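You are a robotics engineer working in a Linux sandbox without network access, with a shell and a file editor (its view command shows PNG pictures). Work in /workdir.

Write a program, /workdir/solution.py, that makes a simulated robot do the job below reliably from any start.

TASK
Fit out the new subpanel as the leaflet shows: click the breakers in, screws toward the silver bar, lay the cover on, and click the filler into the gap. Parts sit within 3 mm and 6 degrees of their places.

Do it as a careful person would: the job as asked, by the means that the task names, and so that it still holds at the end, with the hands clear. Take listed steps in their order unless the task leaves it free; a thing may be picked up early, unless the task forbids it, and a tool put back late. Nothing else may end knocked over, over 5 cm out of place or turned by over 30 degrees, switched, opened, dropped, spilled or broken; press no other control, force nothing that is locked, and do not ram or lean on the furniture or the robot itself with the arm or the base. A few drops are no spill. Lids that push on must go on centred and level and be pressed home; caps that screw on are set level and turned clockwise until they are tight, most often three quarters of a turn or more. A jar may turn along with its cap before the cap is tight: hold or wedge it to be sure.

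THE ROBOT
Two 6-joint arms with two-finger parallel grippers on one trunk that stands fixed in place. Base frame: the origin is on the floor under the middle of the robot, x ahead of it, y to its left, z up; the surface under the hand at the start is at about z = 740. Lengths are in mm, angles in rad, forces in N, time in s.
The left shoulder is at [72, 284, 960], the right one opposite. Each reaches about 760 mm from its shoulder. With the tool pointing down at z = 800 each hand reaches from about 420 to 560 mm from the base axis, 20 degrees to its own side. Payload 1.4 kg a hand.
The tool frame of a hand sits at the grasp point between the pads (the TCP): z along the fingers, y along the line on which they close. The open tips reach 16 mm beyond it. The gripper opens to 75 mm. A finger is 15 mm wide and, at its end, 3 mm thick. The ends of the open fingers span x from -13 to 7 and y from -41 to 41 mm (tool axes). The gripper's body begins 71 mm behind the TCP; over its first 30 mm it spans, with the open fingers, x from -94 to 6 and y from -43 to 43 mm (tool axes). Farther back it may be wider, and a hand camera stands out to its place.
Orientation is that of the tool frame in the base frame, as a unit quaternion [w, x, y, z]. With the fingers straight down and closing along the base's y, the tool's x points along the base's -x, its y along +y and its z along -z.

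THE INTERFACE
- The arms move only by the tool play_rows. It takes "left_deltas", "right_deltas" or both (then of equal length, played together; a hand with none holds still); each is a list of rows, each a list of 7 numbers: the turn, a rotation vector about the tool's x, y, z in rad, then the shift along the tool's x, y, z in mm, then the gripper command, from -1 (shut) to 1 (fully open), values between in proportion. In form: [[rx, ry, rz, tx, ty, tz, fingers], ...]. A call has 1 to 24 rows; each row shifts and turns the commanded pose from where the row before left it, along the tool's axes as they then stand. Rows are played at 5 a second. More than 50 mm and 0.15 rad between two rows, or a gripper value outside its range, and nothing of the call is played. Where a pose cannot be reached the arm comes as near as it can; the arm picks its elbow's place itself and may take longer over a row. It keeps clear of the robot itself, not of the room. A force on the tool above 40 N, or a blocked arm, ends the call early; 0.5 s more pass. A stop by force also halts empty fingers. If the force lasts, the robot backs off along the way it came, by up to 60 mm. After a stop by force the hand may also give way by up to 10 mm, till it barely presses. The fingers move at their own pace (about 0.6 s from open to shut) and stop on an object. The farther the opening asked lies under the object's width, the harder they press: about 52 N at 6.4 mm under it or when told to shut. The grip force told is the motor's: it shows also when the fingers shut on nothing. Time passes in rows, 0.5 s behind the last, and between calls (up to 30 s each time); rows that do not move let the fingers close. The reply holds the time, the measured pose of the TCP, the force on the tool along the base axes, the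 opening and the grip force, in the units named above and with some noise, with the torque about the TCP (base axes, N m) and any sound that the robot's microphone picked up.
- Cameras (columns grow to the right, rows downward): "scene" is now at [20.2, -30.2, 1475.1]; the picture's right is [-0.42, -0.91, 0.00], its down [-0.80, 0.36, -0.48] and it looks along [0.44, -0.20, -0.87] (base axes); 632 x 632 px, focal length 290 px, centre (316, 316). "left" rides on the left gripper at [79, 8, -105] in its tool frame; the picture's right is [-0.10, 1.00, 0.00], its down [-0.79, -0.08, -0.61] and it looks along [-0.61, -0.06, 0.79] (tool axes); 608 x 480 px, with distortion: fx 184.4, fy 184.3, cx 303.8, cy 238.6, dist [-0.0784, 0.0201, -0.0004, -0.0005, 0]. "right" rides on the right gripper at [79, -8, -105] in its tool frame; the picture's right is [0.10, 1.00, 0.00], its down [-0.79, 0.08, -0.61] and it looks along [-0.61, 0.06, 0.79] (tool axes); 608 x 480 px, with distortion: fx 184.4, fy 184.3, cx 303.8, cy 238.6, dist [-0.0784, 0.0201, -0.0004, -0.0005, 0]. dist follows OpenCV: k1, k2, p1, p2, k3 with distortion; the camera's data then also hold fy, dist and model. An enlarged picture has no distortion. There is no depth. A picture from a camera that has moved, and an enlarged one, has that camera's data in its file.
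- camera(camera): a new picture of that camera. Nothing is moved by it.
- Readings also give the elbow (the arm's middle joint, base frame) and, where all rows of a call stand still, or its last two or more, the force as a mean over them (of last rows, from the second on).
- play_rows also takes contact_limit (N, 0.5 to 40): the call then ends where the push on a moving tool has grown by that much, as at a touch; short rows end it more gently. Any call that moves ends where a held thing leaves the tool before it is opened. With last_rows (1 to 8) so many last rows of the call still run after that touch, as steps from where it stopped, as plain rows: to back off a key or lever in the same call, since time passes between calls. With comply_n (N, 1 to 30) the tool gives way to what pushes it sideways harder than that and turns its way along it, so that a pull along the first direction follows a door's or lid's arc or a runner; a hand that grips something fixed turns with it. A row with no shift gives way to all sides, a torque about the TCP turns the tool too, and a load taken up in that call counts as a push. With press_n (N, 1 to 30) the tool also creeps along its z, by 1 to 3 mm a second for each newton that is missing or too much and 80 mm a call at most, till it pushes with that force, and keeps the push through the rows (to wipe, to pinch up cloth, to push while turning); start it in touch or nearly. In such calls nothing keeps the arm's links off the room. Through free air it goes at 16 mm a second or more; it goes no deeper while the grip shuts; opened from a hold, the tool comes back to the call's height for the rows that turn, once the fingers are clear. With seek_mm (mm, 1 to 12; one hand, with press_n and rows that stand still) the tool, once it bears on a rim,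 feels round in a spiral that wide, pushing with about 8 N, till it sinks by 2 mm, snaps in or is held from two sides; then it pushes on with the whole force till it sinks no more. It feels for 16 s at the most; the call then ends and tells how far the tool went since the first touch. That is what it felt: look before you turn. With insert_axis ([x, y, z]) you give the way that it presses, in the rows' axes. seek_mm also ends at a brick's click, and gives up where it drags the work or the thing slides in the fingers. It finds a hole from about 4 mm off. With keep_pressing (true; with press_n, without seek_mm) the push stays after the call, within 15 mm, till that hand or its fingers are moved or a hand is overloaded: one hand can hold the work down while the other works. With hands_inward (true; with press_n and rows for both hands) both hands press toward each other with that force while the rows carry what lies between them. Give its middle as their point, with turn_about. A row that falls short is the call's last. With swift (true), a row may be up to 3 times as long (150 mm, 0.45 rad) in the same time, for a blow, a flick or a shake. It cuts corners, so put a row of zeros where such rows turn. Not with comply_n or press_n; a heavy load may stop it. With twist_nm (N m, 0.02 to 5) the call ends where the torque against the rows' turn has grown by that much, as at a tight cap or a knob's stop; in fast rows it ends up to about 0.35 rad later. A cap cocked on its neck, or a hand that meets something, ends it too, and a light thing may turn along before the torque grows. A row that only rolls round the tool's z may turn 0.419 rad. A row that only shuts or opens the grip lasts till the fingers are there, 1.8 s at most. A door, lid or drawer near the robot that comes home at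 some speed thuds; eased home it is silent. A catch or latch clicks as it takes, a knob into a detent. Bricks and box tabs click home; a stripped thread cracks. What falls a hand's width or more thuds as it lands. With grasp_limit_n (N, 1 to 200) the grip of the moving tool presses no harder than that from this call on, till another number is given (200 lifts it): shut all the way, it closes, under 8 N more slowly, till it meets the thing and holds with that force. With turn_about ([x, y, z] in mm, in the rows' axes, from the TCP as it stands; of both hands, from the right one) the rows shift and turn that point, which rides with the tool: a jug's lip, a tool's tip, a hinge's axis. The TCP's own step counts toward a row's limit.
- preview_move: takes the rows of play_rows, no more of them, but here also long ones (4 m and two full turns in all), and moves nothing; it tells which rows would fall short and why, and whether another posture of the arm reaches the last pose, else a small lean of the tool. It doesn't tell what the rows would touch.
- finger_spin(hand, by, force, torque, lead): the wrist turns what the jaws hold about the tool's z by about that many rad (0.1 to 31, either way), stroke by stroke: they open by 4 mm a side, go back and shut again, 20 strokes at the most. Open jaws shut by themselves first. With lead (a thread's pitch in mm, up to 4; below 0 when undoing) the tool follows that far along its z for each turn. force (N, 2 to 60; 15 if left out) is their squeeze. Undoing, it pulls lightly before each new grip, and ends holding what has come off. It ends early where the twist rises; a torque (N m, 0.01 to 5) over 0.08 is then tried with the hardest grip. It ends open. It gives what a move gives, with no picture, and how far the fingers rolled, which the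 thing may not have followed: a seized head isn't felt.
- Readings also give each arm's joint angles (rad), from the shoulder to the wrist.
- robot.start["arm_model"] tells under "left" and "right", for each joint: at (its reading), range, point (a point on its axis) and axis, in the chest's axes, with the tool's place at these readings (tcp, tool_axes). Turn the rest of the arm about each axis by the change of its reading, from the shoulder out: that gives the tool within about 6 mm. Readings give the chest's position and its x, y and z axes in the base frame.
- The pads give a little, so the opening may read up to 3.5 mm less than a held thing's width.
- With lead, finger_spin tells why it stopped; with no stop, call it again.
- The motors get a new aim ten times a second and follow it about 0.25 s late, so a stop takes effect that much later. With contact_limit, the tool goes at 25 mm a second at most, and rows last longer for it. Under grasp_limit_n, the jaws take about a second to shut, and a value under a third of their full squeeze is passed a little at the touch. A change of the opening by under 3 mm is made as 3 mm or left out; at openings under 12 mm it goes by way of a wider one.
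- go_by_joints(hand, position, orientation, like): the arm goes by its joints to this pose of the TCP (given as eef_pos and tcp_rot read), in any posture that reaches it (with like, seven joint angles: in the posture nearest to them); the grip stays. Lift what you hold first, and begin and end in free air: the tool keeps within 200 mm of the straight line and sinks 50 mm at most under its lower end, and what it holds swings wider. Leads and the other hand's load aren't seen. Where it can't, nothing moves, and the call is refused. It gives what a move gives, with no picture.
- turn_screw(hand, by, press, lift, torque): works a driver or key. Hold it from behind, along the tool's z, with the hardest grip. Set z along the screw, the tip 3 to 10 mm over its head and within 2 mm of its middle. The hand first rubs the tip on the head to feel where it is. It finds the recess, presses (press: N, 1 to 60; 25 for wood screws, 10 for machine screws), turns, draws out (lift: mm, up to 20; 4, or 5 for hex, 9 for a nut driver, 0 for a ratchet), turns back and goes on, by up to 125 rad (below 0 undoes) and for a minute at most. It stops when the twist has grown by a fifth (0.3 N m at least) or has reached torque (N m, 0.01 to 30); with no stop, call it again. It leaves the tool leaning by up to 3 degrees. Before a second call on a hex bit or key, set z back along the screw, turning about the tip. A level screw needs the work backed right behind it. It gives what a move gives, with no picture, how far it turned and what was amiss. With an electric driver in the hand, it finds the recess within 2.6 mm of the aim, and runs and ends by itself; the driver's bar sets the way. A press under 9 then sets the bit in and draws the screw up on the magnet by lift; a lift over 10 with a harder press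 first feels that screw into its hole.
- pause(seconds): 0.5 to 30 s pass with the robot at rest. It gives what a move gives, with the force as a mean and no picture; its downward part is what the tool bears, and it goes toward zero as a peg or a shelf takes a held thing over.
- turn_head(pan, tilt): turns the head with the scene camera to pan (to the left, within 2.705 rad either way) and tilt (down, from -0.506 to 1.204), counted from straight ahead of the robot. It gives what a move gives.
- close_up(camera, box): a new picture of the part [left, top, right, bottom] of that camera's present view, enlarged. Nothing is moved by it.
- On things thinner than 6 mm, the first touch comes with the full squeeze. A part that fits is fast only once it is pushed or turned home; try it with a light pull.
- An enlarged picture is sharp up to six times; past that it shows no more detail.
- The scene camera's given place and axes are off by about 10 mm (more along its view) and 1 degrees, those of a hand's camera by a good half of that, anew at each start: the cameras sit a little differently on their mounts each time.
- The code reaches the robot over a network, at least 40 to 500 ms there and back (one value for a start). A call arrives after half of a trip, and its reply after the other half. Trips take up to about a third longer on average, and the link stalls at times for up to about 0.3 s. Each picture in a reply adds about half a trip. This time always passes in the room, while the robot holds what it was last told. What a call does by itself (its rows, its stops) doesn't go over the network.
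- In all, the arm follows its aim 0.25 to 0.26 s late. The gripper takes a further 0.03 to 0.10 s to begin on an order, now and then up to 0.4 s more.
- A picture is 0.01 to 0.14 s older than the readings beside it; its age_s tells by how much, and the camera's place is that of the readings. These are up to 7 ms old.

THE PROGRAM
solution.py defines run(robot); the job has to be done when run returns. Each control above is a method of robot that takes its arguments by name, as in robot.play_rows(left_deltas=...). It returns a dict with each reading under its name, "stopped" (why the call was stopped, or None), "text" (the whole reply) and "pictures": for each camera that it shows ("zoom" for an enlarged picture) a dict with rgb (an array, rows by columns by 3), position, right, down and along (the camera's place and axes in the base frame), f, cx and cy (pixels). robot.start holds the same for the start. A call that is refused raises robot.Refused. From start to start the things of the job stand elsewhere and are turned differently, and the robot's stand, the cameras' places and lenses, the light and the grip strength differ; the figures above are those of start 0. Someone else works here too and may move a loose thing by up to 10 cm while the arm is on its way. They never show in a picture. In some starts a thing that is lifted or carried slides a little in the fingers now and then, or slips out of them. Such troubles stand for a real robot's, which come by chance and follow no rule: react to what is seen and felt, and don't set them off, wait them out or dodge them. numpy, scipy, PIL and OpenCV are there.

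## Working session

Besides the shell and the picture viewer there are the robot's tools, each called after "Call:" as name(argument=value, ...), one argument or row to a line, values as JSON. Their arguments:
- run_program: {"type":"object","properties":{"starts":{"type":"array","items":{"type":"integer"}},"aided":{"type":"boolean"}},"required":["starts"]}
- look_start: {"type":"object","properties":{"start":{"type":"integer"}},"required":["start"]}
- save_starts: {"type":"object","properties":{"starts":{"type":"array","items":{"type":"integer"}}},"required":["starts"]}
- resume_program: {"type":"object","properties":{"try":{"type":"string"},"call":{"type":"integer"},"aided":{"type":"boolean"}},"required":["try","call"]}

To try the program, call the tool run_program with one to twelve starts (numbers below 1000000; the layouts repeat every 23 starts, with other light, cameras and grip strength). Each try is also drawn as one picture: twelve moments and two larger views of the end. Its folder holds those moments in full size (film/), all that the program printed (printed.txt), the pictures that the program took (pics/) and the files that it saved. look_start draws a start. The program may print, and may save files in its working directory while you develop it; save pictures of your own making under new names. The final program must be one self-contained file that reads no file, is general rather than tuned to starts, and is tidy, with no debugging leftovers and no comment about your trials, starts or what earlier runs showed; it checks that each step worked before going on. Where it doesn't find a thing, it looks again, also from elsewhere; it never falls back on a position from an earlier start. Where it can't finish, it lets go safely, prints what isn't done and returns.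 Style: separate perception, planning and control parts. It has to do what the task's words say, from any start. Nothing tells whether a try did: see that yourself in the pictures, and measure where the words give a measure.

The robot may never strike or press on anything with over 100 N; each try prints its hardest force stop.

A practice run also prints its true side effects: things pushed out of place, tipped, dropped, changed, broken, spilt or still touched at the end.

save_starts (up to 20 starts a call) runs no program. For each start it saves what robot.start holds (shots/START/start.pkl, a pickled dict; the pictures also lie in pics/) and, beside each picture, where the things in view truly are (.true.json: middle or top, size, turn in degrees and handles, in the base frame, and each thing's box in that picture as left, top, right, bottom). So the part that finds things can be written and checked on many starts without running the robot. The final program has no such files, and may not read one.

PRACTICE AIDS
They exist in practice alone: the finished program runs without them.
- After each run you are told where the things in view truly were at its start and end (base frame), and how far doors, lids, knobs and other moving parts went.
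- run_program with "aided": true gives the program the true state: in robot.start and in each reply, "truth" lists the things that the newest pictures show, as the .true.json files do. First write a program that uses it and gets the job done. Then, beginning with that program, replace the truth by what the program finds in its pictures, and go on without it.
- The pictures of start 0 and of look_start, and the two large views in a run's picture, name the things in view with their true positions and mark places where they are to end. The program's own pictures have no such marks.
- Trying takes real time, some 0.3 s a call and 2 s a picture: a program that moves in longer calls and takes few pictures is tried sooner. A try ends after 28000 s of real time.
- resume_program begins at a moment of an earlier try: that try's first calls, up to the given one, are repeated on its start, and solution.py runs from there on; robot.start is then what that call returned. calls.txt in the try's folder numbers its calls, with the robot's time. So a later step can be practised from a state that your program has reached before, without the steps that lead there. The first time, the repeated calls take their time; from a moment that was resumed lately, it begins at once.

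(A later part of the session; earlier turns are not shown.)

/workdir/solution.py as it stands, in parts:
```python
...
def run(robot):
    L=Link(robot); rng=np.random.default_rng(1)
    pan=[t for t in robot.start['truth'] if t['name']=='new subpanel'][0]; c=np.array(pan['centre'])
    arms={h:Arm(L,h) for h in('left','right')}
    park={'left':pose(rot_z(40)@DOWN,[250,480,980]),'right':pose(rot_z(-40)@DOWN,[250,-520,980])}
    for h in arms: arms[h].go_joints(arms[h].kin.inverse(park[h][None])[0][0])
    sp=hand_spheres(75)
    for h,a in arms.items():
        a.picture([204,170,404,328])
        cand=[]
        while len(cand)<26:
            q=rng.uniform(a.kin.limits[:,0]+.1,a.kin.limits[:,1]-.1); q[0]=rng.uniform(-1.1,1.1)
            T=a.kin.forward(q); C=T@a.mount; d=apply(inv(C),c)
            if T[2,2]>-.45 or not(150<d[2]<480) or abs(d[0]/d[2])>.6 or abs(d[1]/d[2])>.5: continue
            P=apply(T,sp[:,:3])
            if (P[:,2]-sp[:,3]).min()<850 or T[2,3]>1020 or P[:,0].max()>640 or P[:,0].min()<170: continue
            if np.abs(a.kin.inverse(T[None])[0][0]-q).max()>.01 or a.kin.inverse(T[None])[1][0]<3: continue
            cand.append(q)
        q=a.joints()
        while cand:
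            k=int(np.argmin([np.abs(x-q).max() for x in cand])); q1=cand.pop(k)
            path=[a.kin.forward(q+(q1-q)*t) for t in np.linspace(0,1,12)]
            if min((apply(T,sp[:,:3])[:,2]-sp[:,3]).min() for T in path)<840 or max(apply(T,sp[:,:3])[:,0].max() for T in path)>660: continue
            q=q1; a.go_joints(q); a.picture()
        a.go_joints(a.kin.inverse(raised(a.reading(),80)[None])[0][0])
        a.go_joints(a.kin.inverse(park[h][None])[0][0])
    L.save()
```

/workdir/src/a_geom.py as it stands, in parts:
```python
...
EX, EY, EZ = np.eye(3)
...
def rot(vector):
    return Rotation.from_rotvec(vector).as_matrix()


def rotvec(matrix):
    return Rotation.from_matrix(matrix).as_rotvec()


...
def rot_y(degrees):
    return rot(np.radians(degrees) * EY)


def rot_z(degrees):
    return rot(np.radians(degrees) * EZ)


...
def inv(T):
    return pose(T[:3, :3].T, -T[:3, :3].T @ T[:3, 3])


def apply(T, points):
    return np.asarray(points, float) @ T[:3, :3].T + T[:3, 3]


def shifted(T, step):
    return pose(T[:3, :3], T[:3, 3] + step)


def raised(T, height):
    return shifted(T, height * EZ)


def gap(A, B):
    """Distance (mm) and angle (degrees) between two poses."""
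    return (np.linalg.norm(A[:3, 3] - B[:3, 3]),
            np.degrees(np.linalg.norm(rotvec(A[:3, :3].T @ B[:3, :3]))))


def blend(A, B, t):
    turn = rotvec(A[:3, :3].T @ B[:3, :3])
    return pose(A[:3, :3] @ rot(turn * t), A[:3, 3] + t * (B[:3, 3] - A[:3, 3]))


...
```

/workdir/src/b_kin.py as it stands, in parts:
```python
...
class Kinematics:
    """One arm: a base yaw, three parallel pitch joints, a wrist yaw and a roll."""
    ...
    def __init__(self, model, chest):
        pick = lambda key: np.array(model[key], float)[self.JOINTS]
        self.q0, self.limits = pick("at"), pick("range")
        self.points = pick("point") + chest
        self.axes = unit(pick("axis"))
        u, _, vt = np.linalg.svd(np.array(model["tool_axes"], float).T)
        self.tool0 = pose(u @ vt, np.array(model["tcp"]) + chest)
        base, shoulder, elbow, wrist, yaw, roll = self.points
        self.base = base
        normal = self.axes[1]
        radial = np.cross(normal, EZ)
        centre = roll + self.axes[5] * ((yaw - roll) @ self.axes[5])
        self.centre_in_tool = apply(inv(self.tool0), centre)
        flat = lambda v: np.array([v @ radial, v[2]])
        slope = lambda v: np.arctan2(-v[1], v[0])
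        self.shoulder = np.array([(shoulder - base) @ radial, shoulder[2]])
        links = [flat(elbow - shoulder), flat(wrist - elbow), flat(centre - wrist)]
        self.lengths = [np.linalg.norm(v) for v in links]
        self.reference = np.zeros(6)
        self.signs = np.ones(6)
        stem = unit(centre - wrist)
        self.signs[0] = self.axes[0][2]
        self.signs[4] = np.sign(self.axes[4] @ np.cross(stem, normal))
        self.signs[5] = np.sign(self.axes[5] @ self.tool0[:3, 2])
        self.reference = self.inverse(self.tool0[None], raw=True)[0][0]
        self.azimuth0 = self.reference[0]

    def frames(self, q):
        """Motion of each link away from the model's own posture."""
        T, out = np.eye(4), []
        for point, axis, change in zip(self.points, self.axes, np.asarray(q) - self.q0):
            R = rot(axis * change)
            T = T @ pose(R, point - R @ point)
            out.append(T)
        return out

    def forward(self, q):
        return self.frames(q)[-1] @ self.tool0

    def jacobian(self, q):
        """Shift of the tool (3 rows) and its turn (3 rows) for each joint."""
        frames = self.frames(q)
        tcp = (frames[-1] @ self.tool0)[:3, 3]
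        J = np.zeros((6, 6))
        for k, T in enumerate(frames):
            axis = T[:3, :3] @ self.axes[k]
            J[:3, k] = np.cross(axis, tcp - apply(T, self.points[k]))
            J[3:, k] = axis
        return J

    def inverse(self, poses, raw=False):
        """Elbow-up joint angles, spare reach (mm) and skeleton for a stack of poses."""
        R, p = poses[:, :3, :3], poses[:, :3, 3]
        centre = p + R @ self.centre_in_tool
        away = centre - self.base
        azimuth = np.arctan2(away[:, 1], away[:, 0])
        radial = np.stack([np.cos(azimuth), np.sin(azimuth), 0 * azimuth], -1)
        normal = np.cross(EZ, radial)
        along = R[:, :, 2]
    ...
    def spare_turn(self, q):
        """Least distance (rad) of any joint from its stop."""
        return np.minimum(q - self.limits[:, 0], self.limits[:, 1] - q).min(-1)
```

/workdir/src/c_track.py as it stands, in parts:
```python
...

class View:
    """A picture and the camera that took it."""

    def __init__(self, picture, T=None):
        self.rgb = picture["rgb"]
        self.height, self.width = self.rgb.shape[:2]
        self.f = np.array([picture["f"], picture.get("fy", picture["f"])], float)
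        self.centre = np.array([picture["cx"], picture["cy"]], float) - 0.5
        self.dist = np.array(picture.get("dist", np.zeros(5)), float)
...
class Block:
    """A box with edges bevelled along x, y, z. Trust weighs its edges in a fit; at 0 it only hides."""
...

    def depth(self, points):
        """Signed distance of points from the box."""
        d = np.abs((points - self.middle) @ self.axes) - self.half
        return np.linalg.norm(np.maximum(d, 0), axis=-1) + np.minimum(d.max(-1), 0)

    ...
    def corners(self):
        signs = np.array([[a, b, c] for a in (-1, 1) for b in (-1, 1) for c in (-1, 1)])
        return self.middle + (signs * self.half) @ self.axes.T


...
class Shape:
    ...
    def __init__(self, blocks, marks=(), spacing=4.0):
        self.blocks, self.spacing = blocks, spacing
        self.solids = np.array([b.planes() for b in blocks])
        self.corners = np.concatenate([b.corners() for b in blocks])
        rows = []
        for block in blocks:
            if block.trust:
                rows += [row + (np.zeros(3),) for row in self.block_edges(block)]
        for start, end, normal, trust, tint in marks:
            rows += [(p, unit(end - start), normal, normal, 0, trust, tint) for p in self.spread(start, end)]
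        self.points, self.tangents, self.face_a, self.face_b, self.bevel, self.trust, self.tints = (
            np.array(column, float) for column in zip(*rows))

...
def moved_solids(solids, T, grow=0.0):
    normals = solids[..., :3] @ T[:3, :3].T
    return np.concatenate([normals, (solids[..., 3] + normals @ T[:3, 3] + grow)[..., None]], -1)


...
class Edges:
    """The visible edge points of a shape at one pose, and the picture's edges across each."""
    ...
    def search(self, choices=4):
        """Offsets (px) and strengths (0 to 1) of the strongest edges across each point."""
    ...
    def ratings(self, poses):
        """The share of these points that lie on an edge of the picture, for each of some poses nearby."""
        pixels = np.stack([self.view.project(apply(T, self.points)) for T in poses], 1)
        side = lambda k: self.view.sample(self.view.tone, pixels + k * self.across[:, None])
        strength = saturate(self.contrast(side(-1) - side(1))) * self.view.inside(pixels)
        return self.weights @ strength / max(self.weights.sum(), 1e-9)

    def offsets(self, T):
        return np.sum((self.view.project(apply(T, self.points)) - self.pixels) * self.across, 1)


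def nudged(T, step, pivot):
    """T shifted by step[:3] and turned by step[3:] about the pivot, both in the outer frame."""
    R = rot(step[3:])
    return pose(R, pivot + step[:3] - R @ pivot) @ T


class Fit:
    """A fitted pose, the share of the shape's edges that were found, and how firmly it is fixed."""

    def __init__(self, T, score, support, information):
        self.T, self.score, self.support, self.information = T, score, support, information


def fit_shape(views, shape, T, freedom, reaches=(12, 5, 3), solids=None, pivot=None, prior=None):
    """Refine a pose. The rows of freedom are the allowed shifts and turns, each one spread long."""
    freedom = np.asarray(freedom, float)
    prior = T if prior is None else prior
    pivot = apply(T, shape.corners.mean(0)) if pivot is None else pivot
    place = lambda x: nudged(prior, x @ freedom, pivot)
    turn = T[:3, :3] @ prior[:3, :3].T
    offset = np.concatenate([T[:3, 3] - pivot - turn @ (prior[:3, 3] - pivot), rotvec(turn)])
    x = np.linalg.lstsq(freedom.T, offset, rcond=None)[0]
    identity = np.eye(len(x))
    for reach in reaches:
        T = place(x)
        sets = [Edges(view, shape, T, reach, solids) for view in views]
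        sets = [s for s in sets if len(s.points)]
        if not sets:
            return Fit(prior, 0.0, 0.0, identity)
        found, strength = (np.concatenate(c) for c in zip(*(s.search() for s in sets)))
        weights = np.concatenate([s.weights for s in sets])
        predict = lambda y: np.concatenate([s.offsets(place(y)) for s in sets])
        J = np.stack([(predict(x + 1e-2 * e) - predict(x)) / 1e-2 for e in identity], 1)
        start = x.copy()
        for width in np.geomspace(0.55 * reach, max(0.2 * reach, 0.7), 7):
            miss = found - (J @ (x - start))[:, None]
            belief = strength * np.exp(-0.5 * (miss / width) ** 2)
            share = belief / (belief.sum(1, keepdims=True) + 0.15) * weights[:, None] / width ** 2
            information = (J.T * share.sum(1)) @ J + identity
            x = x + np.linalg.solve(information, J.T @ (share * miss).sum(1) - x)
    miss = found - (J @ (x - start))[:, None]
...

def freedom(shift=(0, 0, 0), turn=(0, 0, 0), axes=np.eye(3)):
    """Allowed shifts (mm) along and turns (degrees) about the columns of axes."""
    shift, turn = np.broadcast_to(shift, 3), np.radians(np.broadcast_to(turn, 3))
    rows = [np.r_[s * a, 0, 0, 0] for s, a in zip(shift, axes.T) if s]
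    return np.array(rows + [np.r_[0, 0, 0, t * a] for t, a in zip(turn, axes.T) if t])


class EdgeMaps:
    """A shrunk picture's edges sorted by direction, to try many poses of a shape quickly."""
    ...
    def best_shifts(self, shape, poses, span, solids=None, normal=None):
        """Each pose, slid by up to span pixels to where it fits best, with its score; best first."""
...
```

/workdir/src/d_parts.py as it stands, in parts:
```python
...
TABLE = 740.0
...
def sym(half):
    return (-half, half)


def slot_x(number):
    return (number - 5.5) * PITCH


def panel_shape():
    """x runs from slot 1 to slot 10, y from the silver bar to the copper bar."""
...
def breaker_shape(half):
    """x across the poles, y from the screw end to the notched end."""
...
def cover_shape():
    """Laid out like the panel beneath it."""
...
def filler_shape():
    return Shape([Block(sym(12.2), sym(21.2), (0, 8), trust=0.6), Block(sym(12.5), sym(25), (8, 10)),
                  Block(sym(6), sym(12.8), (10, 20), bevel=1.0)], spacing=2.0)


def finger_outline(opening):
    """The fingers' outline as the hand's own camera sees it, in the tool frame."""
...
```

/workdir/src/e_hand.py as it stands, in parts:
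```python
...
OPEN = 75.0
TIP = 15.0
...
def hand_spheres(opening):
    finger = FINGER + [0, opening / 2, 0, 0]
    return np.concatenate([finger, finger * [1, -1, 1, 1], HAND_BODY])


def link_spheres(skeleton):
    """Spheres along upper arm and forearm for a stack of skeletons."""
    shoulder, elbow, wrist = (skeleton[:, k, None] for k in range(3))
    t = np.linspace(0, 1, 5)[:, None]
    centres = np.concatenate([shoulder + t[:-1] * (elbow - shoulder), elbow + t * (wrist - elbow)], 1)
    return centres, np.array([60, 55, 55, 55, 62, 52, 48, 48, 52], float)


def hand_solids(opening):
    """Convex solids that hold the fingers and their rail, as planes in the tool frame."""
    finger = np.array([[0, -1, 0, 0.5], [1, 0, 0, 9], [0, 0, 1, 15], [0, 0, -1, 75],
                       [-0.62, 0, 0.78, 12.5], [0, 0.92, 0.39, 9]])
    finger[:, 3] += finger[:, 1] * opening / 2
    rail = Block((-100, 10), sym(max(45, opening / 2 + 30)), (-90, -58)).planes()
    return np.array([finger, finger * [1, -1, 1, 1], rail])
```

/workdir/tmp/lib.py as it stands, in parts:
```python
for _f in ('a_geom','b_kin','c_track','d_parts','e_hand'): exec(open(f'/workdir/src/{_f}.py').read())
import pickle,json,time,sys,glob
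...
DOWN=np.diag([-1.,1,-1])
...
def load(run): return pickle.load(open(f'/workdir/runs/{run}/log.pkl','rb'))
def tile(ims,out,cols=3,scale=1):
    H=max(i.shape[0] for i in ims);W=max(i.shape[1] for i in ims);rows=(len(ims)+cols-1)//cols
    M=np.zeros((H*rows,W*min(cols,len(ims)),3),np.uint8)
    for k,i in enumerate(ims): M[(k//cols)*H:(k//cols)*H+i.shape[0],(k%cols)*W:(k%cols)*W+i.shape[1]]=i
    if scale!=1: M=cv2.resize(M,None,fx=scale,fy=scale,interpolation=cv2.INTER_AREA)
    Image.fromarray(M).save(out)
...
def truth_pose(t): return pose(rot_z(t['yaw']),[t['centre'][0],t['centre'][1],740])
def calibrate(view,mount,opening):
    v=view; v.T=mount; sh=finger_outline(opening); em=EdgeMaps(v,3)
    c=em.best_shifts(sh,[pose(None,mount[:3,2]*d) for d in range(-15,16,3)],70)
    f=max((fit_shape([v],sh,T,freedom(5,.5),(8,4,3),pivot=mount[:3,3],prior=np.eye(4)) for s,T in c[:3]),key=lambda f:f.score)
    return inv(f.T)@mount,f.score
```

```bash
cd /workdir; python - <<'E'
s=open('src/b_kin.py').read()
old=s[s.index("    def frames(self, q):"):s.index("    def inverse(")]
new='''    def frames(self, q):
        """Motion of each link away from the model's own posture, for a stack of postures."""
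        turns = (np.asarray(q) - self.q0)[..., None] * self.axes
        steps = np.tile(np.eye(4), turns.shape[:-1] + (1, 1))
        steps[..., :3, :3] = rot(turns.reshape(-1, 3)).reshape(turns.shape + (3,))
        steps[..., :3, 3] = self.points - np.einsum("...kij,kj->...ki", steps[..., :3, :3], self.points)
        for k in range(1, 6):
            steps[..., k, :, :] = steps[..., k - 1, :, :] @ steps[..., k, :, :]
        return steps

    def forward(self, q):
        return self.frames(q)[..., -1, :, :] @ self.tool0

    def jacobian(self, q):
        """Shift of the tool (3 rows) and its turn (3 rows) for each joint."""
        frames = self.frames(q)
        axes = np.einsum("kij,kj->ki", frames[:, :3, :3], self.axes)
        points = np.einsum("kij,kj->ki", frames[:, :3, :3], self.points) + frames[:, :3, 3]
        return np.concatenate([np.cross(axes, (frames[-1] @ self.tool0)[:3, 3] - points), axes], 1).T

'''
s=s.replace(old,new).replace("        self.azimuth0 = self.reference[0]\n","")
open('src/b_kin.py','w').write(s)
s=open('src/a_geom.py').read()
s=s.replace('''def shifted(T, step):
    return pose(T[:3, :3], T[:3, 3] + step)
''','''def shifted(T, step):
    """A pose, or a stack of them, moved without turning."""
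    moved = np.array(T, float)
    moved[..., :3, 3] += step
    return moved
''')
s+='''

def nudged(T, twist, pivot):
    """T shifted by twist[:3] and turned by twist[3:] about the pivot, both in the outer frame."""
    R = rot(twist[3:])
    return pose(R, pivot + twist[:3] - R @ pivot) @ T


def twist_between(A, B, pivot):
    """The twist about the pivot that takes pose A to pose B."""
    R = B[:3, :3] @ A[:3, :3].T
    return np.concatenate([B[:3, 3] - pivot - R @ (A[:3, 3] - pivot), rotvec(R)])


def transport(lever):
    """The matrix that restates a twist about a point that lies one lever further."""
    M = np.eye(6)
    M[:3, 3:] = np.cross(np.eye(3), lever).T
    return M
'''
open('src/a_geom.py','w').write(s)
s=open('src/c_track.py').read()
old=s[s.index("def nudged("):s.index("def freedom(")]
new='''class Fit:
    """A fitted pose, the share and amount of the shape's edges found, and how firmly they fix it."""

    def __init__(self, T, score, support, step, information):
        self.T, self.score, self.support, self.step, self.information = T, score, support, step, information


def fit_shape(view, shape, T, freedom, reaches=(12, 5, 3), solids=None, pivot=None, prior=None):
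    """Refine a pose. The rows of freedom are the allowed shifts and turns, each one spread long."""
    prior = T if prior is None else prior
    pivot = apply(prior, shape.middle) if pivot is None else pivot
    place = lambda x: nudged(prior, x @ freedom, pivot)
    x = np.linalg.lstsq(freedom.T, twist_between(prior, T, pivot), rcond=None)[0]
    identity = np.eye(len(x))
    for reach in reaches:
        edges = Edges(view, shape, place(x), reach, solids)
        if edges.weights.sum() < 4:
            return Fit(prior, 0.0, 0.0, 0 * x, identity)
        found, strength = edges.search()
        J = np.stack([edges.offsets(place(x + 1e-2 * e)) / 1e-2 for e in identity], 1)
        weights = edges.weights * EDGE_WORTH
        start = x.copy()
        for width in np.geomspace(0.55 * reach, max(0.2 * reach, 0.7), 7):
            miss = found - (J @ (x - start))[:, None]
            belief = strength * np.exp(-0.5 * (miss / width) ** 2)
            share = belief / (belief.sum(1, keepdims=True) + 0.15) * weights[:, None] / min(width, 2) ** 2
            information = (J.T * share.sum(1)) @ J + identity
            x = x + np.linalg.solve(information, J.T @ (share * miss).sum(1) - x)
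    miss = found - (J @ (x - start))[:, None]
    support = (strength * np.exp(-0.5 * (miss / 1.3) ** 2)).max(1) @ edges.weights
    return Fit(place(x), support / edges.weights.sum(), support, x, information)


'''
s=s.replace(old,new)
s=s.replace('''class View:''','''EDGE_WORTH = 0.15


class View:''',1)
s=s.replace('''        self.corners = np.concatenate([b.corners() for b in blocks])
''','''        self.corners = np.concatenate([b.corners() for b in blocks])
        self.middle = (self.corners.min(0) + self.corners.max(0)) / 2
''').replace("self.blocks, self.spacing = blocks, spacing","self.blocks, self.marks, self.spacing = blocks, list(marks), spacing")
s=s.replace('''    def depth(self, points):
        """Signed''','''    def moved(self, T):
        return Block(*np.stack([self.low, self.high], 1), self.bevel, self.trust, T @ self.frame)

    def depth(self, points):
        """Signed''')
open('src/c_track.py','w').write(s)
E
cat > src/f_belief.py <<'E'
# ======================================================================================
# Perception: what is believed about the places of things and the errors of the readings
# ======================================================================================

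class Belief:
    """One Gaussian over all unknowns; each owner keeps the indices of its own."""

    def __init__(self):
        self.mean, self.cov = np.zeros(0), np.zeros((0, 0))

    def add(self, spreads, mean=0.0):
        part = np.arange(len(spreads)) + len(self.mean)
        self.mean, self.cov = np.pad(self.mean, (0, len(part))), np.pad(self.cov, (0, len(part)))
        self.fade(part, 0.0, spreads)
        self.mean[part] = mean
        return part

    def fade(self, part, keep, spreads):
        """Keep only a share of what was known about some unknowns."""
        self.mean[part] *= keep
        self.cov[part] *= keep
        self.cov[:, part] *= keep
        self.cov[part, part] += (1 - keep ** 2) * np.square(spreads)

    def relation(self, sensor, thing, noise):
        """How the thing's pose as seen by the sensor depends on the unknowns, and its freedom."""
        H = np.zeros((6, len(self.mean)))
        H[:, sensor.part] = -sensor.errors(thing.middle)
        H[np.ix_([0, 1, 5], thing.part)] = np.eye(3)
        return H, np.linalg.cholesky(H @ self.cov @ H.T + np.diag(np.square(noise))).T

    def absorb(self, H, spread, step, information):
        """Take in a fit that was made with the freedom that relation gave."""
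        gain = self.cov @ H.T @ np.linalg.inv(spread)
        self.mean += gain @ step
        self.cov -= gain @ (np.eye(6) - np.linalg.inv(information)) @ gain.T


class Thing:
    """A part of the job that rests on something level."""

    def __init__(self, belief, kind, shape, T):
        self.belief, self.kind, self.shape = belief, kind, shape
        self.part = belief.add(np.zeros(3))
        self.put(T)

    def put(self, T, shift=20.0, turn=8.0):
        self.anchor = T
        self.belief.fade(self.part, 0.0, [shift, shift, np.radians(turn)])

    def loosen(self, shift, turn):
        self.belief.cov[self.part, self.part] += np.square([shift, shift, np.radians(turn)])

    @property
    def T(self):
        x, y, yaw = self.belief.mean[self.part]
        return nudged(self.anchor, np.array([x, y, 0, 0, 0, yaw]), apply(self.anchor, self.shape.middle))

    @property
    def middle(self):
        return apply(self.T, self.shape.middle)
E
cat > src/g_robot.py <<'E'
# ======================================================================================
# Control: the link to the robot and its arms
# ======================================================================================

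class Link:
    """Makes the calls and keeps the newest readings."""

    def __init__(self, robot):
        self.robot, self.last = robot, dict(robot.start)

    def call(self, name, **arguments):
        reply = getattr(self.robot, name)(**arguments)
        self.last.update(reply)
        return reply

    def picture(self, camera, box=None):
        if box is None:
            return View(self.call("camera", camera=camera)["pictures"][camera])
        return View(self.call("close_up", camera=camera, box=[float(b) for b in box])["pictures"]["zoom"])


class Arm:
    """One arm. Poses are true ones; the errors of its readings are learnt from its camera."""

    OFFSETS = np.radians([0.5, 0.5, 0.8, 2.2, 2.0, 2.0])
    SAG = np.radians([0, 0.5, 1.0, 4.0, 4.0, 0]) / 1000
    BASE = np.array([10.0, 8.0, 4.0])
    LOCAL = np.r_[2.5, 2.5, 2.5, np.radians([0.7, 0.7, 0.7])]

    def __init__(self, link, belief, side):
        self.link, self.belief, self.side = link, belief, side
        self.kin = Kinematics(link.last["arm_model"][side], np.array(link.last["chest position"]))
        self.lens = View(link.last["pictures"][side])
        self.mount_told = self.mount = inv(self.reading()) @ self.lens.told
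        self.part = belief.add(np.r_[self.OFFSETS, self.SAG, self.BASE, self.LOCAL],
                               np.r_[np.zeros(6), self.SAG, np.zeros(9)])
        self.last_seen = self.joints()
        self.opening, self.load, self.hold = OPEN, None, None

    def read(self, key):
        return self.link.last[f"{self.side}_{key}"]

    def reading(self):
        w, x, y, z = self.read("tcp_rot")
        return pose(Rotation.from_quat([x, y, z, w]).as_matrix(), self.read("eef_pos"))

    def joints(self):
        return np.array(self.read("joint angles"))[Kinematics.JOINTS]

    def error_matrix(self, q, T):
        """The tool's twist for each unknown: joint offsets, sag, the arm's place and a local rest."""
        J = self.kin.jacobian(q)
        lever = -(transport(T[:3, :3] @ [-38, 0, -120]) @ J)[2]
        return np.hstack([J, J * lever, np.eye(6, 3), np.eye(6) * self.memory(q)])

    def memory(self, q):
        return np.exp(-np.linalg.norm(q - self.last_seen))

    def errors(self, pivot):
        T = self.reading()
        return transport(pivot - T[:3, 3]) @ self.error_matrix(self.joints(), T)

    def corrected(self, T, q):
        return nudged(T, self.error_matrix(q, T) @ self.belief.mean[self.part], T[:3, 3])

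    def pose(self):
        return self.corrected(self.reading(), self.joints())

    def order_for(self, T):
        """The reading at which the tool is truly at T."""
        order = T
        for _ in range(3):
            order = T @ inv(self.corrected(order, self.kin.inverse(order[None])[0][0])) @ order
        return order

    def base_shift(self):
        return self.belief.mean[self.part[12:15]]

    def solve(self, poses):
        """True joint angles, spare reach, spare turn and skeleton for a stack of poses."""
        q, reach, skeleton = self.kin.inverse(shifted(poses, -self.base_shift()))
        turn = np.minimum(self.kin.spare_turn(q), self.kin.spare_turn(q - self.belief.mean[self.part[:6]]))
        return q, reach, turn, skeleton + self.base_shift()

    def place(self, q):
        return shifted(self.kin.forward(q), self.base_shift())

    def snapshot(self, box=None):
        view = self.link.picture(self.side, box)
        q = self.joints()
        self.belief.fade(self.part[15:], self.memory(q), self.LOCAL)
        self.last_seen = q
        view.tool_told = view.told @ inv(self.mount_told)
        self.aim(view)
        return view

    def aim(self, view):
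        """Put the newest picture's camera where it is now believed to be."""
        view.tool = self.corrected(view.tool_told, self.last_seen)
        view.T = view.tool @ self.mount

    def grip_value(self):
        return float(np.clip(2 * self.opening / OPEN - 1, -1, 1))

    def rows(self, poses, step=40.0, turn=7.0):
        rows, A = [], self.reading()
        for T in poses:
            start, goal = A, self.order_for(T)
            distance, angle = gap(start, goal)
            count = max(1, int(np.ceil(max(distance / step, angle / turn))))
            for k in range(count):
                B = blend(start, goal, (k + 1) / count)
                move, A = inv(A) @ B, B
                rows.append([*rotvec(move[:3, :3]).tolist(), *move[:3, 3].tolist(), self.grip_value()])
        return rows

    def play(self, rows, **options):
        for k in range(0, len(rows), 24):
            reply = self.link.call("play_rows", **{f"{self.side}_deltas": rows[k:k + 24]}, **options)
            if reply["stopped"]:
                break
        return reply

    def still(self, count, **options):
        return self.play([[0.0] * 6 + [self.grip_value()]] * count, **options)

    def follow(self, poses, step=40.0, turn=7.0, **options):
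        return self.play(self.rows(poses, step, turn), **options)

    def settle(self, T, shift=0.6, turn=0.5, tries=3):
        for _ in range(tries):
            distance, angle = gap(self.pose(), T)
            if distance < shift and angle < turn:
                break
            self.follow([T])

    def set_opening(self, opening, **options):
        self.opening = opening
        return self.still(2, **options)
E
cat > src/i_plan.py <<'E'
# ======================================================================================
# Planning: clearance and paths
# ======================================================================================

class Obstacles:
    """The table and a set of boxes above it."""

    def __init__(self, blocks):
        self.middles, self.halves, self.axes = (
            np.array([getattr(b, key) for b in blocks], np.float32) for key in ("middle", "half", "axes"))
        self.reach = np.einsum("bij,bj->bi", np.abs(self.axes), self.halves)

    def clearance(self, centres, radii, cap=30.0, table=True):
        """For each row of spheres the least room left, up to the cap."""
        room = np.full(centres.shape[:2], cap, np.float32)
        if table:
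            room = np.minimum(room, centres[..., 2] - radii - TABLE)
        flat, room = centres.reshape(-1, 3).astype(np.float32), room.reshape(-1)
        radii = np.broadcast_to(radii, centres.shape[:2]).reshape(-1)
        low, high = (flat - radii[:, None]).min(0) - cap, (flat + radii[:, None]).max(0) + cap
        for k in np.flatnonzero(((self.middles + self.reach > low) & (self.middles - self.reach < high)).all(1)):
            d = np.abs((flat - self.middles[k]) @ self.axes[k]) - self.halves[k]
            outside = np.maximum(d, 0)
            depth = np.sqrt(np.einsum("pi,pi->p", outside, outside)) + np.minimum(d.max(1), 0)
            room = np.minimum(room, depth - radii)
        return room.reshape(centres.shape[:2]).min(1)

    def room(self, poses, spheres, **options):
        """The same for spheres that ride with each of a stack of poses."""
        centres = spheres[:, :3] @ poses[:, :3, :3].transpose(0, 2, 1) + poses[:, None, :3, 3]
        return self.clearance(centres, spheres[:, 3], **options)


def filled(shape, size=14.0):
    """Spheres that fill a shape's blocks."""
    spheres = []
    for block in shape.blocks:
        radius = min(block.half.min(), size / 2)
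        lines = [np.linspace(radius - h, h - radius, 1 + int(np.ceil(2 * (h - radius) / size))) for h in block.half]
        grid = np.stack(np.meshgrid(*lines), -1).reshape(-1, 3)
        spheres.append(np.column_stack([block.middle + grid @ block.axes.T, np.full(len(grid), radius)]))
    return np.concatenate(spheres)


def joint_line(a, b, step=0.06):
    return a + np.linspace(0, 1, 2 + int(np.abs(b - a).max() / step))[:, None] * (b - a)


def find_path(arm, obstacles, spheres, goal, rng, margin=14.0):
    """Tool poses along straight lines in joint space from where the arm is to the goal, or None."""
    start, end = arm.solve(np.array([arm.pose(), goal]))[0]

    def room(line):
        poses = arm.place(line)
        links, radii = link_spheres(arm.solve(poses)[3])
        return np.minimum(obstacles.room(poses, spheres), obstacles.clearance(links, radii, table=False))

    ends = np.array([start, end])
    tips, slack = arm.place(ends)[:, :3, 3], room(ends) - 1.5

    def clear(a, b):
        line = joint_line(a, b, 0.03)
        away = np.linalg.norm(arm.place(line)[:, None, :3, 3] - tips, axis=-1)
        return (room(line) >= np.minimum((slack + 0.15 * away).min(1), margin)).all()

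    def lifted(q, amount):
        return np.clip(q + amount * np.array([0, -0.45, 0.1, 0.05, 0, 0]), *(arm.kin.limits + [0.05, -0.05]).T)

    routes = [[]] + [[lifted(start, a), lifted(end, a)] for a in (0.3, 0.6, 1.0, 1.5)]
    for k in range(150):
        spread = np.array([0.1, 0.15, 0.25, 0.25, 0.2, 0.3]) * (0.4 + k / 75)
        routes.append([lifted(q + rng.normal(size=6) * spread, rng.uniform(0.2, 1.5)) for q in ends])
    for route in routes:
        stops = [start, *route, end]
        if all(clear(a, b) for a, b in zip(stops, stops[1:])):
            line = np.concatenate([joint_line(a, b, 0.09)[1:] for a, b in zip(stops, stops[1:])])
            return [*arm.place(line[:-1]), goal]
    return None
E
cat > mk.sh <<'E'
#!/bin/bash
cd /workdir; cat src/a_geom.py src/b_kin.py src/c_track.py src/d_parts.py src/e_hand.py src/f_belief.py src/i_plan.py src/g_robot.py "$@" > solution.py; python -m py_compile solution.py
E
sed -i "s/for _f in ('a_geom','b_kin','c_track','d_parts','e_hand')/for _f in ('a_geom','b_kin','c_track','d_parts','e_hand','f_belief','i_plan','g_robot')/; s/fit_shape(\[v\]/fit_shape(v/" tmp/lib.py
cat > tmp/t.py <<'E'
exec(open('/workdir/tmp/lib.py').read())
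class R: pass
def nose_grasp(half,phi,flip,lateral=None):
    R_=rot_y(phi)@DOWN@rot_z(180*flip)
    x=-np.sin(np.radians(phi))*4
    G=pose(R_,np.array([x,0,70.])-R_@[3,0,TIP-3])
    body=Block(sym(half),sym(38),(0,52)); sp=hand_spheres(42)
    for _ in range(4): G=raised(G,1.2-(body.depth(apply(G,sp[:,:3]))-sp[:,3]).min())
    return G
if __name__=='__main__':
  for phi in range(0,91,15):
    for flip in (0,1):
        G=nose_grasp(12.5,phi,flip); X,Z=np.meshgrid(np.arange(-12,12.5,1),np.arange(52.5,64,1)); P=apply(inv(G),np.stack([X,X*0,Z],-1))
        back=np.interp(P[...,2],(-52,-35,-2,8,14),(-92,-52,-18,-7,-3)); ins=(P[...,2]<14)&(P[...,0]<8)&(P[...,0]>back)
        sp=hand_spheres(60); W=apply(G,sp[:,:3])
        print(phi,flip,'camera x_b',apply(G,[86,0,-111]).round(),'area',ins.sum(),'stand clear',(W[-22:,2]-sp[-22:,3]).min().round(),'lie clear',(W[-22:,0]+12.5-sp[-22:,3]).min().round(), 'tip',apply(G,[3,0,14]))
  for s in (1,3,4,6,7,9,0,2,5,8,10,11):
    r=R(); r.start=pickle.load(open(f'shots/{s}/start.pkl','rb')); L=Link(r); B=Belief(); arms=[Arm(L,B,h) for h in('left','right')]
    th=json.load(open(f'shots/{s}/pics/000_scene.true.json'))['things']; pan=truth_pose(th[0]); row=[]
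    obs=Obstacles([b.moved(pan) for b in panel_shape().blocks[:4]]+[Block(sym(127),(-23,53),(17,69),frame=pan),Block(sym(127),(-6,36),(17,92),frame=pan)][:1])
    for k in (1.5,3,4,5,6,8,9,10):
        best=None
        for phi in sorted(range(-55,56,5),key=abs):
            for flip in (0,1):
                G=pan@pose(None,[slot_x(k),15,17])@nose_grasp(12.5,phi,flip)
                for a in arms:
                    q,re,tu,sk=a.solve(np.array([G,raised(G,30)]))
                    if re.min()>6 and tu.min()>.06 and best is None and obs.room(G[None],hand_spheres(50))[0]>0: best=f'{a.side[0]}{phi}/{flip}'
        row.append(str(best).ljust(8))
    print(s,th[0]['centre'],th[0]['yaw'],*row)
E
python tmp/t.py
```

```text
0 0 camera x_b [-83.   0. 179.] area 139 stand clear 107.0 lie clear -96.0 tip [ 0.   0.  54.2]
0 1 camera x_b [ 83.   0. 179.] area 139 stand clear 107.0 lie clear -92.0 tip [ 0.   0.  54.2]
15 0 camera x_b [-49.   0. 198.] area 140 stand clear 104.0 lie clear -62.0 tip [-1.55  0.   55.47]
15 1 camera x_b [111.   0. 154.] area 114 stand clear 108.0 lie clear -61.0 tip [-1.55  0.   55.12]
30 0 camera x_b [-12.   0. 206.] area 146 stand clear 80.0 lie clear -25.0 tip [-3.    0.   56.68]
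30 1 camera x_b [131.   0. 123.] area 107 stand clear 98.0 lie clear -32.0 tip [-3.    0.   56.02]
45 0 camera x_b [ 25.   0. 205.] area 161 stand clear 49.0 lie clear 13.0 tip [-4.24  0.   57.76]
45 1 camera x_b [143.   0.  87.] area 106 stand clear 62.0 lie clear -0.0 tip [-4.24  0.   56.82]
60 0 camera x_b [ 62.   0. 196.] area 145 stand clear 20.0 lie clear 49.0 tip [-5.2   0.   61.47]
60 1 camera x_b [145.   0.  48.] area 131 stand clear 23.0 lie clear 31.0 tip [-5.2   0.   57.48]
75 0 camera x_b [ 93.   0. 182.] area 75 stand clear -3.0 lie clear 60.0 tip [-5.8   0.   69.07]
75 1 camera x_b [136.   0.  10.] area 162 stand clear -15.0 lie clear 55.0 tip [-5.8   0.   57.95]
90 0 camera x_b [119.   0. 161.] area 42 stand clear -27.0 lie clear 60.0 tip [-6.    0.   78.19]
90 1 camera x_b [119.   0. -25.] area 198 stand clear -50.0 lie clear 60.0 tip [-6.   0.  58.2]
1 [586.0, -29.0, 774.0] 82.0 r0/1     r-10/1   r-20/1   r-40/0   r-40/0   None     None     None    
3 [591.0, -60.0, 774.0] -94.0 None     None     None     None     None     r55/1    r40/0    r45/0   
4 [553.0, -74.0, 774.0] -93.0 l-40/1   r30/0    r25/0    r20/0    r15/0    r5/0     r0/0     r0/0    
6 [578.0, -34.0, 774.0] -88.0 l-35/1   l-55/0   None     None     None     None     None     None    
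7 [543.0, -116.0, 774.0] 86.0 r0/0     r0/0     r0/0     r0/1     r0/1     r-10/1   l25/0    l20/0   
9 [595.0, -61.0, 774.0] -84.0 l-35/1   None     None     None     None     None     None     None    
0 [429.0, -278.0, 774.0] -6.0 r0/0     r0/0     r0/0     r0/0     r0/0     r0/0     r0/0     r-5/0   
2 [395.0, -198.0, 774.0] -173.0 r0/1     r0/1     r0/1     r0/1     r0/1     r0/1     r0/1     r0/1    
5 [455.0, -227.0, 774.0] -10.0 r0/0     r0/0     r0/0     r0/0     r0/0     r0/0     r-10/0   r-15/0  
8 [370.0, -201.0, 774.0] 5.0 r0/0     r0/0     r0/0     r0/0     r0/0     r0/0     r0/0     r0/0    
10 [422.0, -249.0, 774.0] -7.0 r0/0     r0/0     r0/0     r0/0     r0/0     r0/0     r0/0     r-5/0   
11 [492.0, -245.0, 774.0] 170.0 r20/1    r10/1    r5/1     r0/1     r0/1     r0/1     r0/1     r0/1    
```

```bash
cd /workdir; cat > src/h_eyes.py <<'E'
# ======================================================================================
# Perception: looking with a hand's camera
# ======================================================================================

RESTING = np.r_[0.3, 0.3, 0.4, np.radians([0.3, 0.3, 0.3])]


def zoom_box(lens, local, least):
    """The part of a picture that holds some points given in the camera's frame."""
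    size = np.array([lens.width, lens.height], float)
    pixels = np.clip(lens.pixels(local[local[:, 2] > 0.35 * np.linalg.norm(local, axis=1)]), 0, size)
    if not len(pixels):
        return None
    share = np.clip((np.ptp(pixels, axis=0) / size).max(), least, 0.9)
    middle = np.clip((pixels.min(0) + pixels.max(0)) / 2, share * size / 2, (1 - share / 2) * size)
    return [*(middle - share * size / 2), *(middle + share * size / 2)]


def padded(points, margin):
    return (points[:, None] + margin * np.concatenate([np.eye(3), -np.eye(3)])).reshape(-1, 3)


def calibrate_mount(arm):
    """Find the camera's true place on the hand from the outline of the fingers."""
    view = arm.snapshot([204, 170, 404, 328])
    view.T, outline = arm.mount_told, finger_outline(arm.read("finger_gap"))
    depths = [pose(None, view.T[:3, 2] * d) for d in range(-18, 19, 3)]
    fit = max((fit_shape(view, outline, T, freedom(6, 0.4), (8, 4, 3), pivot=view.T[:3, 3], prior=np.eye(4))
               for _, T in EdgeMaps(view, 3).best_shifts(outline, depths, 80)[:4]), key=lambda f: f.score)
    if fit.score > 0.6:
        arm.mount = inv(fit.T) @ arm.mount_told
    return fit.score > 0.6


class Eyes:
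    """Keeps the belief about the things in step with what the hands' cameras see."""

    def __init__(self, belief, things):
        self.belief, self.things = belief, things
        self.rng = np.random.default_rng(0)

    def screens(self, arm, view, but):
        """Solids that may hide a thing from this camera."""
        solids = [moved_solids(hand_solids(arm.read("finger_gap")), view.tool)]
        for thing in self.things:
            if thing is not but and thing is not arm.load and np.linalg.norm(thing.middle - view.T[:3, 3]) < 450:
                solids.append(moved_solids(thing.shape.solids, thing.T, 1.0))
        if arm.load is not None and arm.load is not but:
            solids.append(moved_solids(arm.load.shape.solids, view.tool @ arm.hold, 1.0))
        return np.concatenate(solids)

    def shoot(self, arm, points, margin):
        camera = arm.pose() @ arm.mount
        return arm.snapshot(zoom_box(arm.lens, apply(inv(camera), padded(points, margin)), 0.25))

    def look(self, arm, thing, view=None):
        """Find a resting thing near where it is expected."""
        H, spread = self.belief.relation(arm, thing, RESTING)
        doubt = np.linalg.norm(spread[:, :3], 2)
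        if view is None:
            view = self.shoot(arm, apply(thing.T, thing.shape.corners), 12 + 2.5 * doubt)
        T, shape, pivot = thing.T, thing.shape, thing.middle
        solids = self.screens(arm, view, thing)
        span = 3.5 * doubt * view.f[0] / np.linalg.norm(pivot - view.T[:3, 3])
        starts = [T]
        if span > 8:
            trials = [T] + [nudged(T, x @ spread, pivot) for x in self.rng.normal(size=(30, 6))]
            starts += [found for _, found in EdgeMaps(view, 3).best_shifts(shape, trials, span, solids)[:3]]
        refine = lambda start, reaches: fit_shape(view, shape, start, spread, reaches, solids, pivot, T)
        merit = lambda fit: fit.score - 0.004 * fit.step @ fit.step
        fit = max((refine(start, (8, 4, 3)) for start in starts), key=merit)
        if thing.kind == "panel":
            slides = [shifted(fit.T, fit.T[:3, 0] * d) for d in np.arange(-30, 30.1, 0.75)]
            best = slides[Edges(view, shape, fit.T, 0, solids).ratings(slides).argmax()]
            fit = max(fit, refine(best, (3, 2)), key=merit)
        note("look", view, shape, fit, solids, f"{arm.side} {thing.kind} doubt {doubt:.1f} step {np.linalg.norm(fit.step):.1f}")
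        if merit(fit) < 0.4:
            return None
        self.belief.absorb(H, spread, fit.step, fit.information)
        arm.aim(view)
        return view

    def look_in_hand(self, arm, view=None, doubt=1.0):
        """Find how the load sits between the fingers."""
        shape = arm.load.shape
        if view is None:
            view = self.shoot(arm, apply(arm.pose() @ arm.hold, shape.corners), 15)
        T, axes, pivot = view.tool @ arm.hold, view.tool[:3, :3], apply(view.tool, [3, 0, TIP - 6])
        spread = freedom((2 * doubt, 0.4, 2 * doubt), (1, 3 * doubt, 1), axes)
        solids = self.screens(arm, view, arm.load)
        trials = [nudged(T, x @ spread, pivot) for x in self.rng.normal(size=(12, 6))]
        starts = [T] + [found for _, found in EdgeMaps(view, 3).best_shifts(shape, trials, 10, solids)[:2]]
        merit = lambda fit: fit.score - 0.004 * fit.step @ fit.step
        fit = max((fit_shape(view, shape, start, spread, (8, 4, 3), solids, pivot, T) for start in starts), key=merit)
        note("hand", view, shape, fit, solids, f"{arm.side} {arm.load.kind} moved {twist_between(arm.hold, inv(view.tool) @ fit.T, np.array([3, 0, TIP - 6.]))* [1, 1, 1, 57.3, 57.3, 57.3]}")
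        if merit(fit) < 0.35:
            return None
        arm.hold = inv(view.tool) @ fit.T
        return view
E
cat > tmp/dev.py <<'E'
import pickle,time,os
np.set_printoptions(precision=2,suppress=True,linewidth=200)
DOWN=np.diag([-1.,1,-1]); _N=[0]
def note(tag,view,shape,fit,solids,text=''):
    _N[0]+=1
    print(f'#{_N[0]} {tag} {text} score {fit.score:.2f} sup {fit.support:.0f}')
    im=(255*(view.rgb/255.)**.7).astype(np.uint8).copy()
    for p in Edges(view,shape,fit.T,3,solids).pixels: cv2.circle(im,tuple(np.round(p*16).astype(int)),12,(0,255,0),-1,cv2.LINE_AA,4)
    cv2.putText(im,f'#{_N[0]} {tag} {fit.score:.2f}',(5,18),0,.6,(255,0,0),2)
    cv2.imwrite(f'n{_N[0]:03d}.jpg',im[:,:,::-1])
def truth_pose(t): return pose(rot_z(t['yaw']),[t['centre'][0],t['centre'][1],740])
def nose_grasp(half,phi,flip):
    R_=rot_y(phi)@DOWN@rot_z(180*flip)
    x=-np.sin(np.radians(phi))*4
    G=pose(R_,np.array([x,0,70.])-R_@[3,0,TIP-3])
    body=Block(sym(half),sym(38),(0,52)); sp=hand_spheres(42)
    for _ in range(4): G=raised(G,1.2-(body.depth(apply(G,sp[:,:3]))-sp[:,3]).min())
    return G
def lying(xy,heading,side,half):
    R=rot_z(heading)@rot_y(90)@rot_z(0 if side>0 else 180)
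    return pose(R,np.array([xy[0],xy[1],740+half])-R@[0,0,37.5])
class X:
    def __init__(s,robot):
        s.L=Link(robot); s.B=Belief(); s.A={h:Arm(s.L,s.B,h) for h in('left','right')}; s.things=[]; s.E=Eyes(s.B,s.things); s.rng=np.random.default_rng(0)
        tr=s.L.call('camera',camera='scene')['truth']
        for t in tr:
            n=t['name']
            if n=='new subpanel': th=s.panel=Thing(s.B,'panel',panel_shape(),truth_pose(t))
            elif 'cover' in n: th=s.cover=Thing(s.B,'cover',cover_shape(),truth_pose(t))
            elif 'filler' in n: th=s.filler=Thing(s.B,'filler',filler_shape(),truth_pose(t))
            else:
                half=25.2 if 'double' in n else 12.6
                th=Thing(s.B,n.split()[0],breaker_shape(half),lying(t['centre'],0,1,half) if t['tilt']>45 else truth_pose(t)); th.half=half
            th.put(th.T,1,1); s.things.append(th)
        for a in s.A.values(): print('mount',calibrate_mount(a),(a.mount-a.mount_told)[:3,3])
    def near(s,xy): return min(s.things,key=lambda t:np.linalg.norm(t.middle[:2]-xy))
    def obst(s,*but): return Obstacles([b.moved(t.T) for t in s.things if t not in but for b in t.shape.blocks]+[Block((800,1000),(-600,0),(740,1020))])
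    def go(s,a,T):
        q,re,tu,_=a.solve(T[None])
        if re[0]<0 or tu[0]<0: print('UNREACH',re,tu)
        sp=hand_spheres(a.opening)
        if a.load is not None: f=filled(a.load.shape); sp=np.concatenate([sp,np.column_stack([apply(a.hold,f[:,:3]),f[:,3]])])
        p=find_path(a,s.obst(a.load),sp,T,s.rng)
        if p is None: raise Exception('no path')
        r=a.follow(p)
        if r['stopped']: print('STOP',r['stopped'])
        a.settle(T)
    def say(s,a,r,tag=''):
        snd=[l for l in r['text'].split('\n') if not l.startswith(('left','right','chest','head','time'))]
        print(tag,'pos',a.pose()[:3,3],'F',a.read('force'),'gap',a.read('finger_gap'),a.read('gripper_force'),r['stopped'],snd)
    def heading(s,a,th):
        v=s.E.shoot(a,th.middle[None],75); em=EdgeMaps(v,3); sol=s.E.screens(a,v,th); out=[]
        for side in (1,-1):
            c=em.best_shifts(th.shape,[lying(th.middle,h,side,th.half) for h in range(0,360,6)],40,sol,EZ)
            out+=[fit_shape(v,th.shape,T,freedom((8,8,3),(1,1,5)),(8,4,3),sol) for _,T in c[:2]]
        f=max(out,key=lambda f:f.score); z=f.T[:3,2]; side=-np.sign(f.T[2,0]); print('heading scores',[round(f.score,2) for f in out])
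        th.put(lying(th.middle,np.degrees(np.arctan2(z[1],z[0])),side,th.half),2,3); return s.E.look(a,th,v)
    def view_pose(s,a,p,h=130,tilt=10,back=30):
        d=p-a.kin.base; az=np.degrees(np.arctan2(d[1],d[0]))
        for b in range(back,400,10):
            T=pose(rot_z(az)@rot_y(-tilt)@DOWN,np.r_[p[:2],740+h]-rot_z(az)@[b,0,0])
            if a.solve(T[None])[1][0]>8: return T
E
cat > tmp/p.py <<'E'
def run(robot):
    x=X(robot); a=x.A['right']; l=x.A['left']; E=x.E; pan=x.panel
    x.go(l,pose(rot_z(30)@DOWN,[300,450,950]))
    for p in ([-60,0,0],[60,-60,0]):
        x.go(a,x.view_pose(a,pan.middle+p,200,0,60)); E.look(a,pan)
    print('errors',np.degrees(x.B.mean[a.part[:6]]),a.base_shift())
    # touch the table with shut fingers
    th=x.near([449,-513]); x.go(a,x.view_pose(a,th.middle,120,0,40)); x.heading(a,th); print(th.T)
    a.set_opening(0); T=pose(rot_z(-30)@DOWN,[375,-500,740+TIP+25]); x.go(a,T); E.look(a,th); a.settle(T)
    for k in range(12):
        r=a.follow([raised(T,-20-k)]); x.say(a,r,f'touch {5-k}')
        if k in (3,11): E.look(a,th); print(a.pose()[2,3]-740)
    a.follow([raised(T,60)])
    # push the panel's wall from inside toward -y of the panel
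    T=pan.T@pose(DOWN,[0,-85,55+TIP]); x.go(a,raised(T,50)); E.look(a,pan); T=pan.T@pose(DOWN,[0,-85,55+TIP]); a.follow([T])
    for k in range(1,12):
        r=a.follow([shifted(T,-pan.T[:3,1]*(5+k*4))]); x.say(a,r,f'push {k}')
        if r['stopped']: break
    if not r['stopped']: r=a.follow([shifted(T,-pan.T[:3,1]*75)],step=5); x.say(a,r,'push more')
    a.follow([shifted(a.pose(),pan.T[:3,1]*6)]); a.follow([raised(a.pose(),60)])
    print([t for t in x.L.call('camera',camera='scene')['truth'] if 'new' in t['name']])
E
./mk.sh src/h_eyes.py tmp/dev.py tmp/p.py
```

```text
(no output)
```

Call:
run_program(
  starts=[8],
  aided=true,
)

```text
start 8: the program crashed; ended at 24 s after 26 calls; force stops 0; side effects: none; picture: runs/009_start8/film.png
truly, at the start (base frame, mm): new subpanel middle [370.0, -201.0, 774.0], turned 5.0 degrees; subpanel cover middle [737.0, 116.0, 750.0], turned 117.0 degrees; double breaker middle [504.0, 211.0, 765.0], turned 52.0 degrees; twenty amp breaker middle [461.0, -16.0, 752.0], turned -45.0 degrees; fifteen amp breaker middle [482.0, -383.0, 752.0], turned 178.0 degrees; ground fault breaker middle [470.0, 60.0, 752.0], turned -21.0 degrees; twenty amp breaker middle [602.0, -258.0, 752.0], turned -110.0 degrees; fifteen amp breaker middle [449.0, -513.0, 752.0], turned -41.0 degrees; fifteen amp breaker middle [297.0, -602.0, 752.0], turned 172.0 degrees; twenty amp breaker middle [367.0, -375.0, 752.0], turned 125.0 degrees; filler plate middle [553.0, -729.0, 750.0], turned -21.0 degrees
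truly, at the end (base frame, mm): new subpanel middle [370.0, -201.0, 774.0], turned 5.0 degrees; subpanel cover middle [737.0, 116.0, 750.0], turned 117.0 degrees; double breaker middle [504.0, 211.0, 765.0], turned 52.0 degrees; twenty amp breaker middle [461.0, -16.0, 752.0], turned -45.0 degrees; fifteen amp breaker middle [482.0, -383.0, 752.0], turned 178.0 degrees; ground fault breaker middle [470.0, 60.0, 752.0], turned -21.0 degrees; twenty amp breaker middle [602.0, -258.0, 752.0], turned -110.0 degrees; fifteen amp breaker middle [449.0, -513.0, 752.0], turned -41.0 degrees; fifteen amp breaker middle [297.0, -602.0, 752.0], turned 172.0 degrees; twenty amp breaker middle [367.0, -375.0, 752.0], turned 125.0 degrees; leaflet middle [792.0, -322.0, 873.0], turned -89.0 degrees
mount True [-3.82  1.    1.19]
mount True [ 0.78 -1.99  3.21]
#1 look right panel doubt 20.2 step 1.5 score 0.83 sup 577
#2 look right panel doubt 2.6 step 1.6 score 0.83 sup 659
errors [-0.02 -0.17  0.35  2.15  0.35 -0.54] [12.47  0.6  -0.87]
heading scores [np.float64(0.63), np.float64(0.64), np.float64(0.74), np.float64(0.74)]
#3 look right fifteen doubt 4.0 step 3.0 score 0.72 sup 109
[[   0.     -0.94    0.35  437.43]
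 [   0.     -0.35   -0.94 -481.7 ]
 [   1.      0.      0.    752.6 ]
 [   0.      0.      0.      1.  ]]
#4 look right fifteen doubt 1.3 step 2.0 score 0.89 sup 26
touch 5 pos [ 374.89 -500.99  761.03] F [0.4, 0.4, 1.4] gap 0.0 38.7 None []
touch 4 pos [ 375.56 -499.04  758.61] F [1.9, -1.4, 0.2] gap 0.0 38.6 None []
touch 3 pos [ 374.57 -500.51  757.94] F [0.0, 1.1, 2.3] gap 0.0 38.6 None []
touch 2 pos [ 374.75 -499.35  756.86] F [-0.7, 0.3, 0.7] gap 0.0 38.4 None []
Traceback (most recent call last):
  File "solution.py", line 1071, in run
    if k in (3,11): E.look(a,th); print(a.pose()[2,3]-740)
                    ~~~~~~^^^^^^
  File "solution.py", line 956, in look
    H, spread = self.belief.relation(arm, thing, RESTING)
                ~~~~~~~~~~~~~~~~~~~~^^^^^^^^^^^^^^^^^^^^^
  File "solution.py", line 650, in relation
    return H, np.linalg.cholesky(H @ self.cov @ H.T + np.diag(np.square(noise))).T
              ~~~~~~~~~~~~~~~~~~^^^^^^^^^^^^^^^^^^^^^^^^^^^^^^^^^^^^^^^^^^^^^^^^
numpy.linalg.LinAlgError: Matrix is not positive definite
```

```bash
cd /workdir; python - <<'E'
s=open('src/h_eyes.py').read()
s=s.replace('''        H, spread = self.belief.relation(arm, thing, RESTING)
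        doubt = np.linalg.norm(spread[:, :3], 2)
        if view is None:
            view = self.shoot(arm, apply(thing.T, thing.shape.corners), 12 + 2.5 * doubt)
''','''        if view is None:
            view = self.shoot(arm, apply(thing.T, thing.shape.corners), 20 + 2.5 * self.doubt(arm, thing))
        H, spread = self.belief.relation(arm, thing, RESTING)
        doubt = self.doubt(arm, thing)
''').replace('''    def look(self, arm''','''    def doubt(self, arm, thing):
        return np.linalg.norm(self.belief.relation(arm, thing, RESTING)[1][:, :3], 2)

    def look(self, arm''')
open('src/h_eyes.py','w').write(s)
E
./mk.sh src/h_eyes.py tmp/dev.py tmp/p.py
```

```text
(no output)
```

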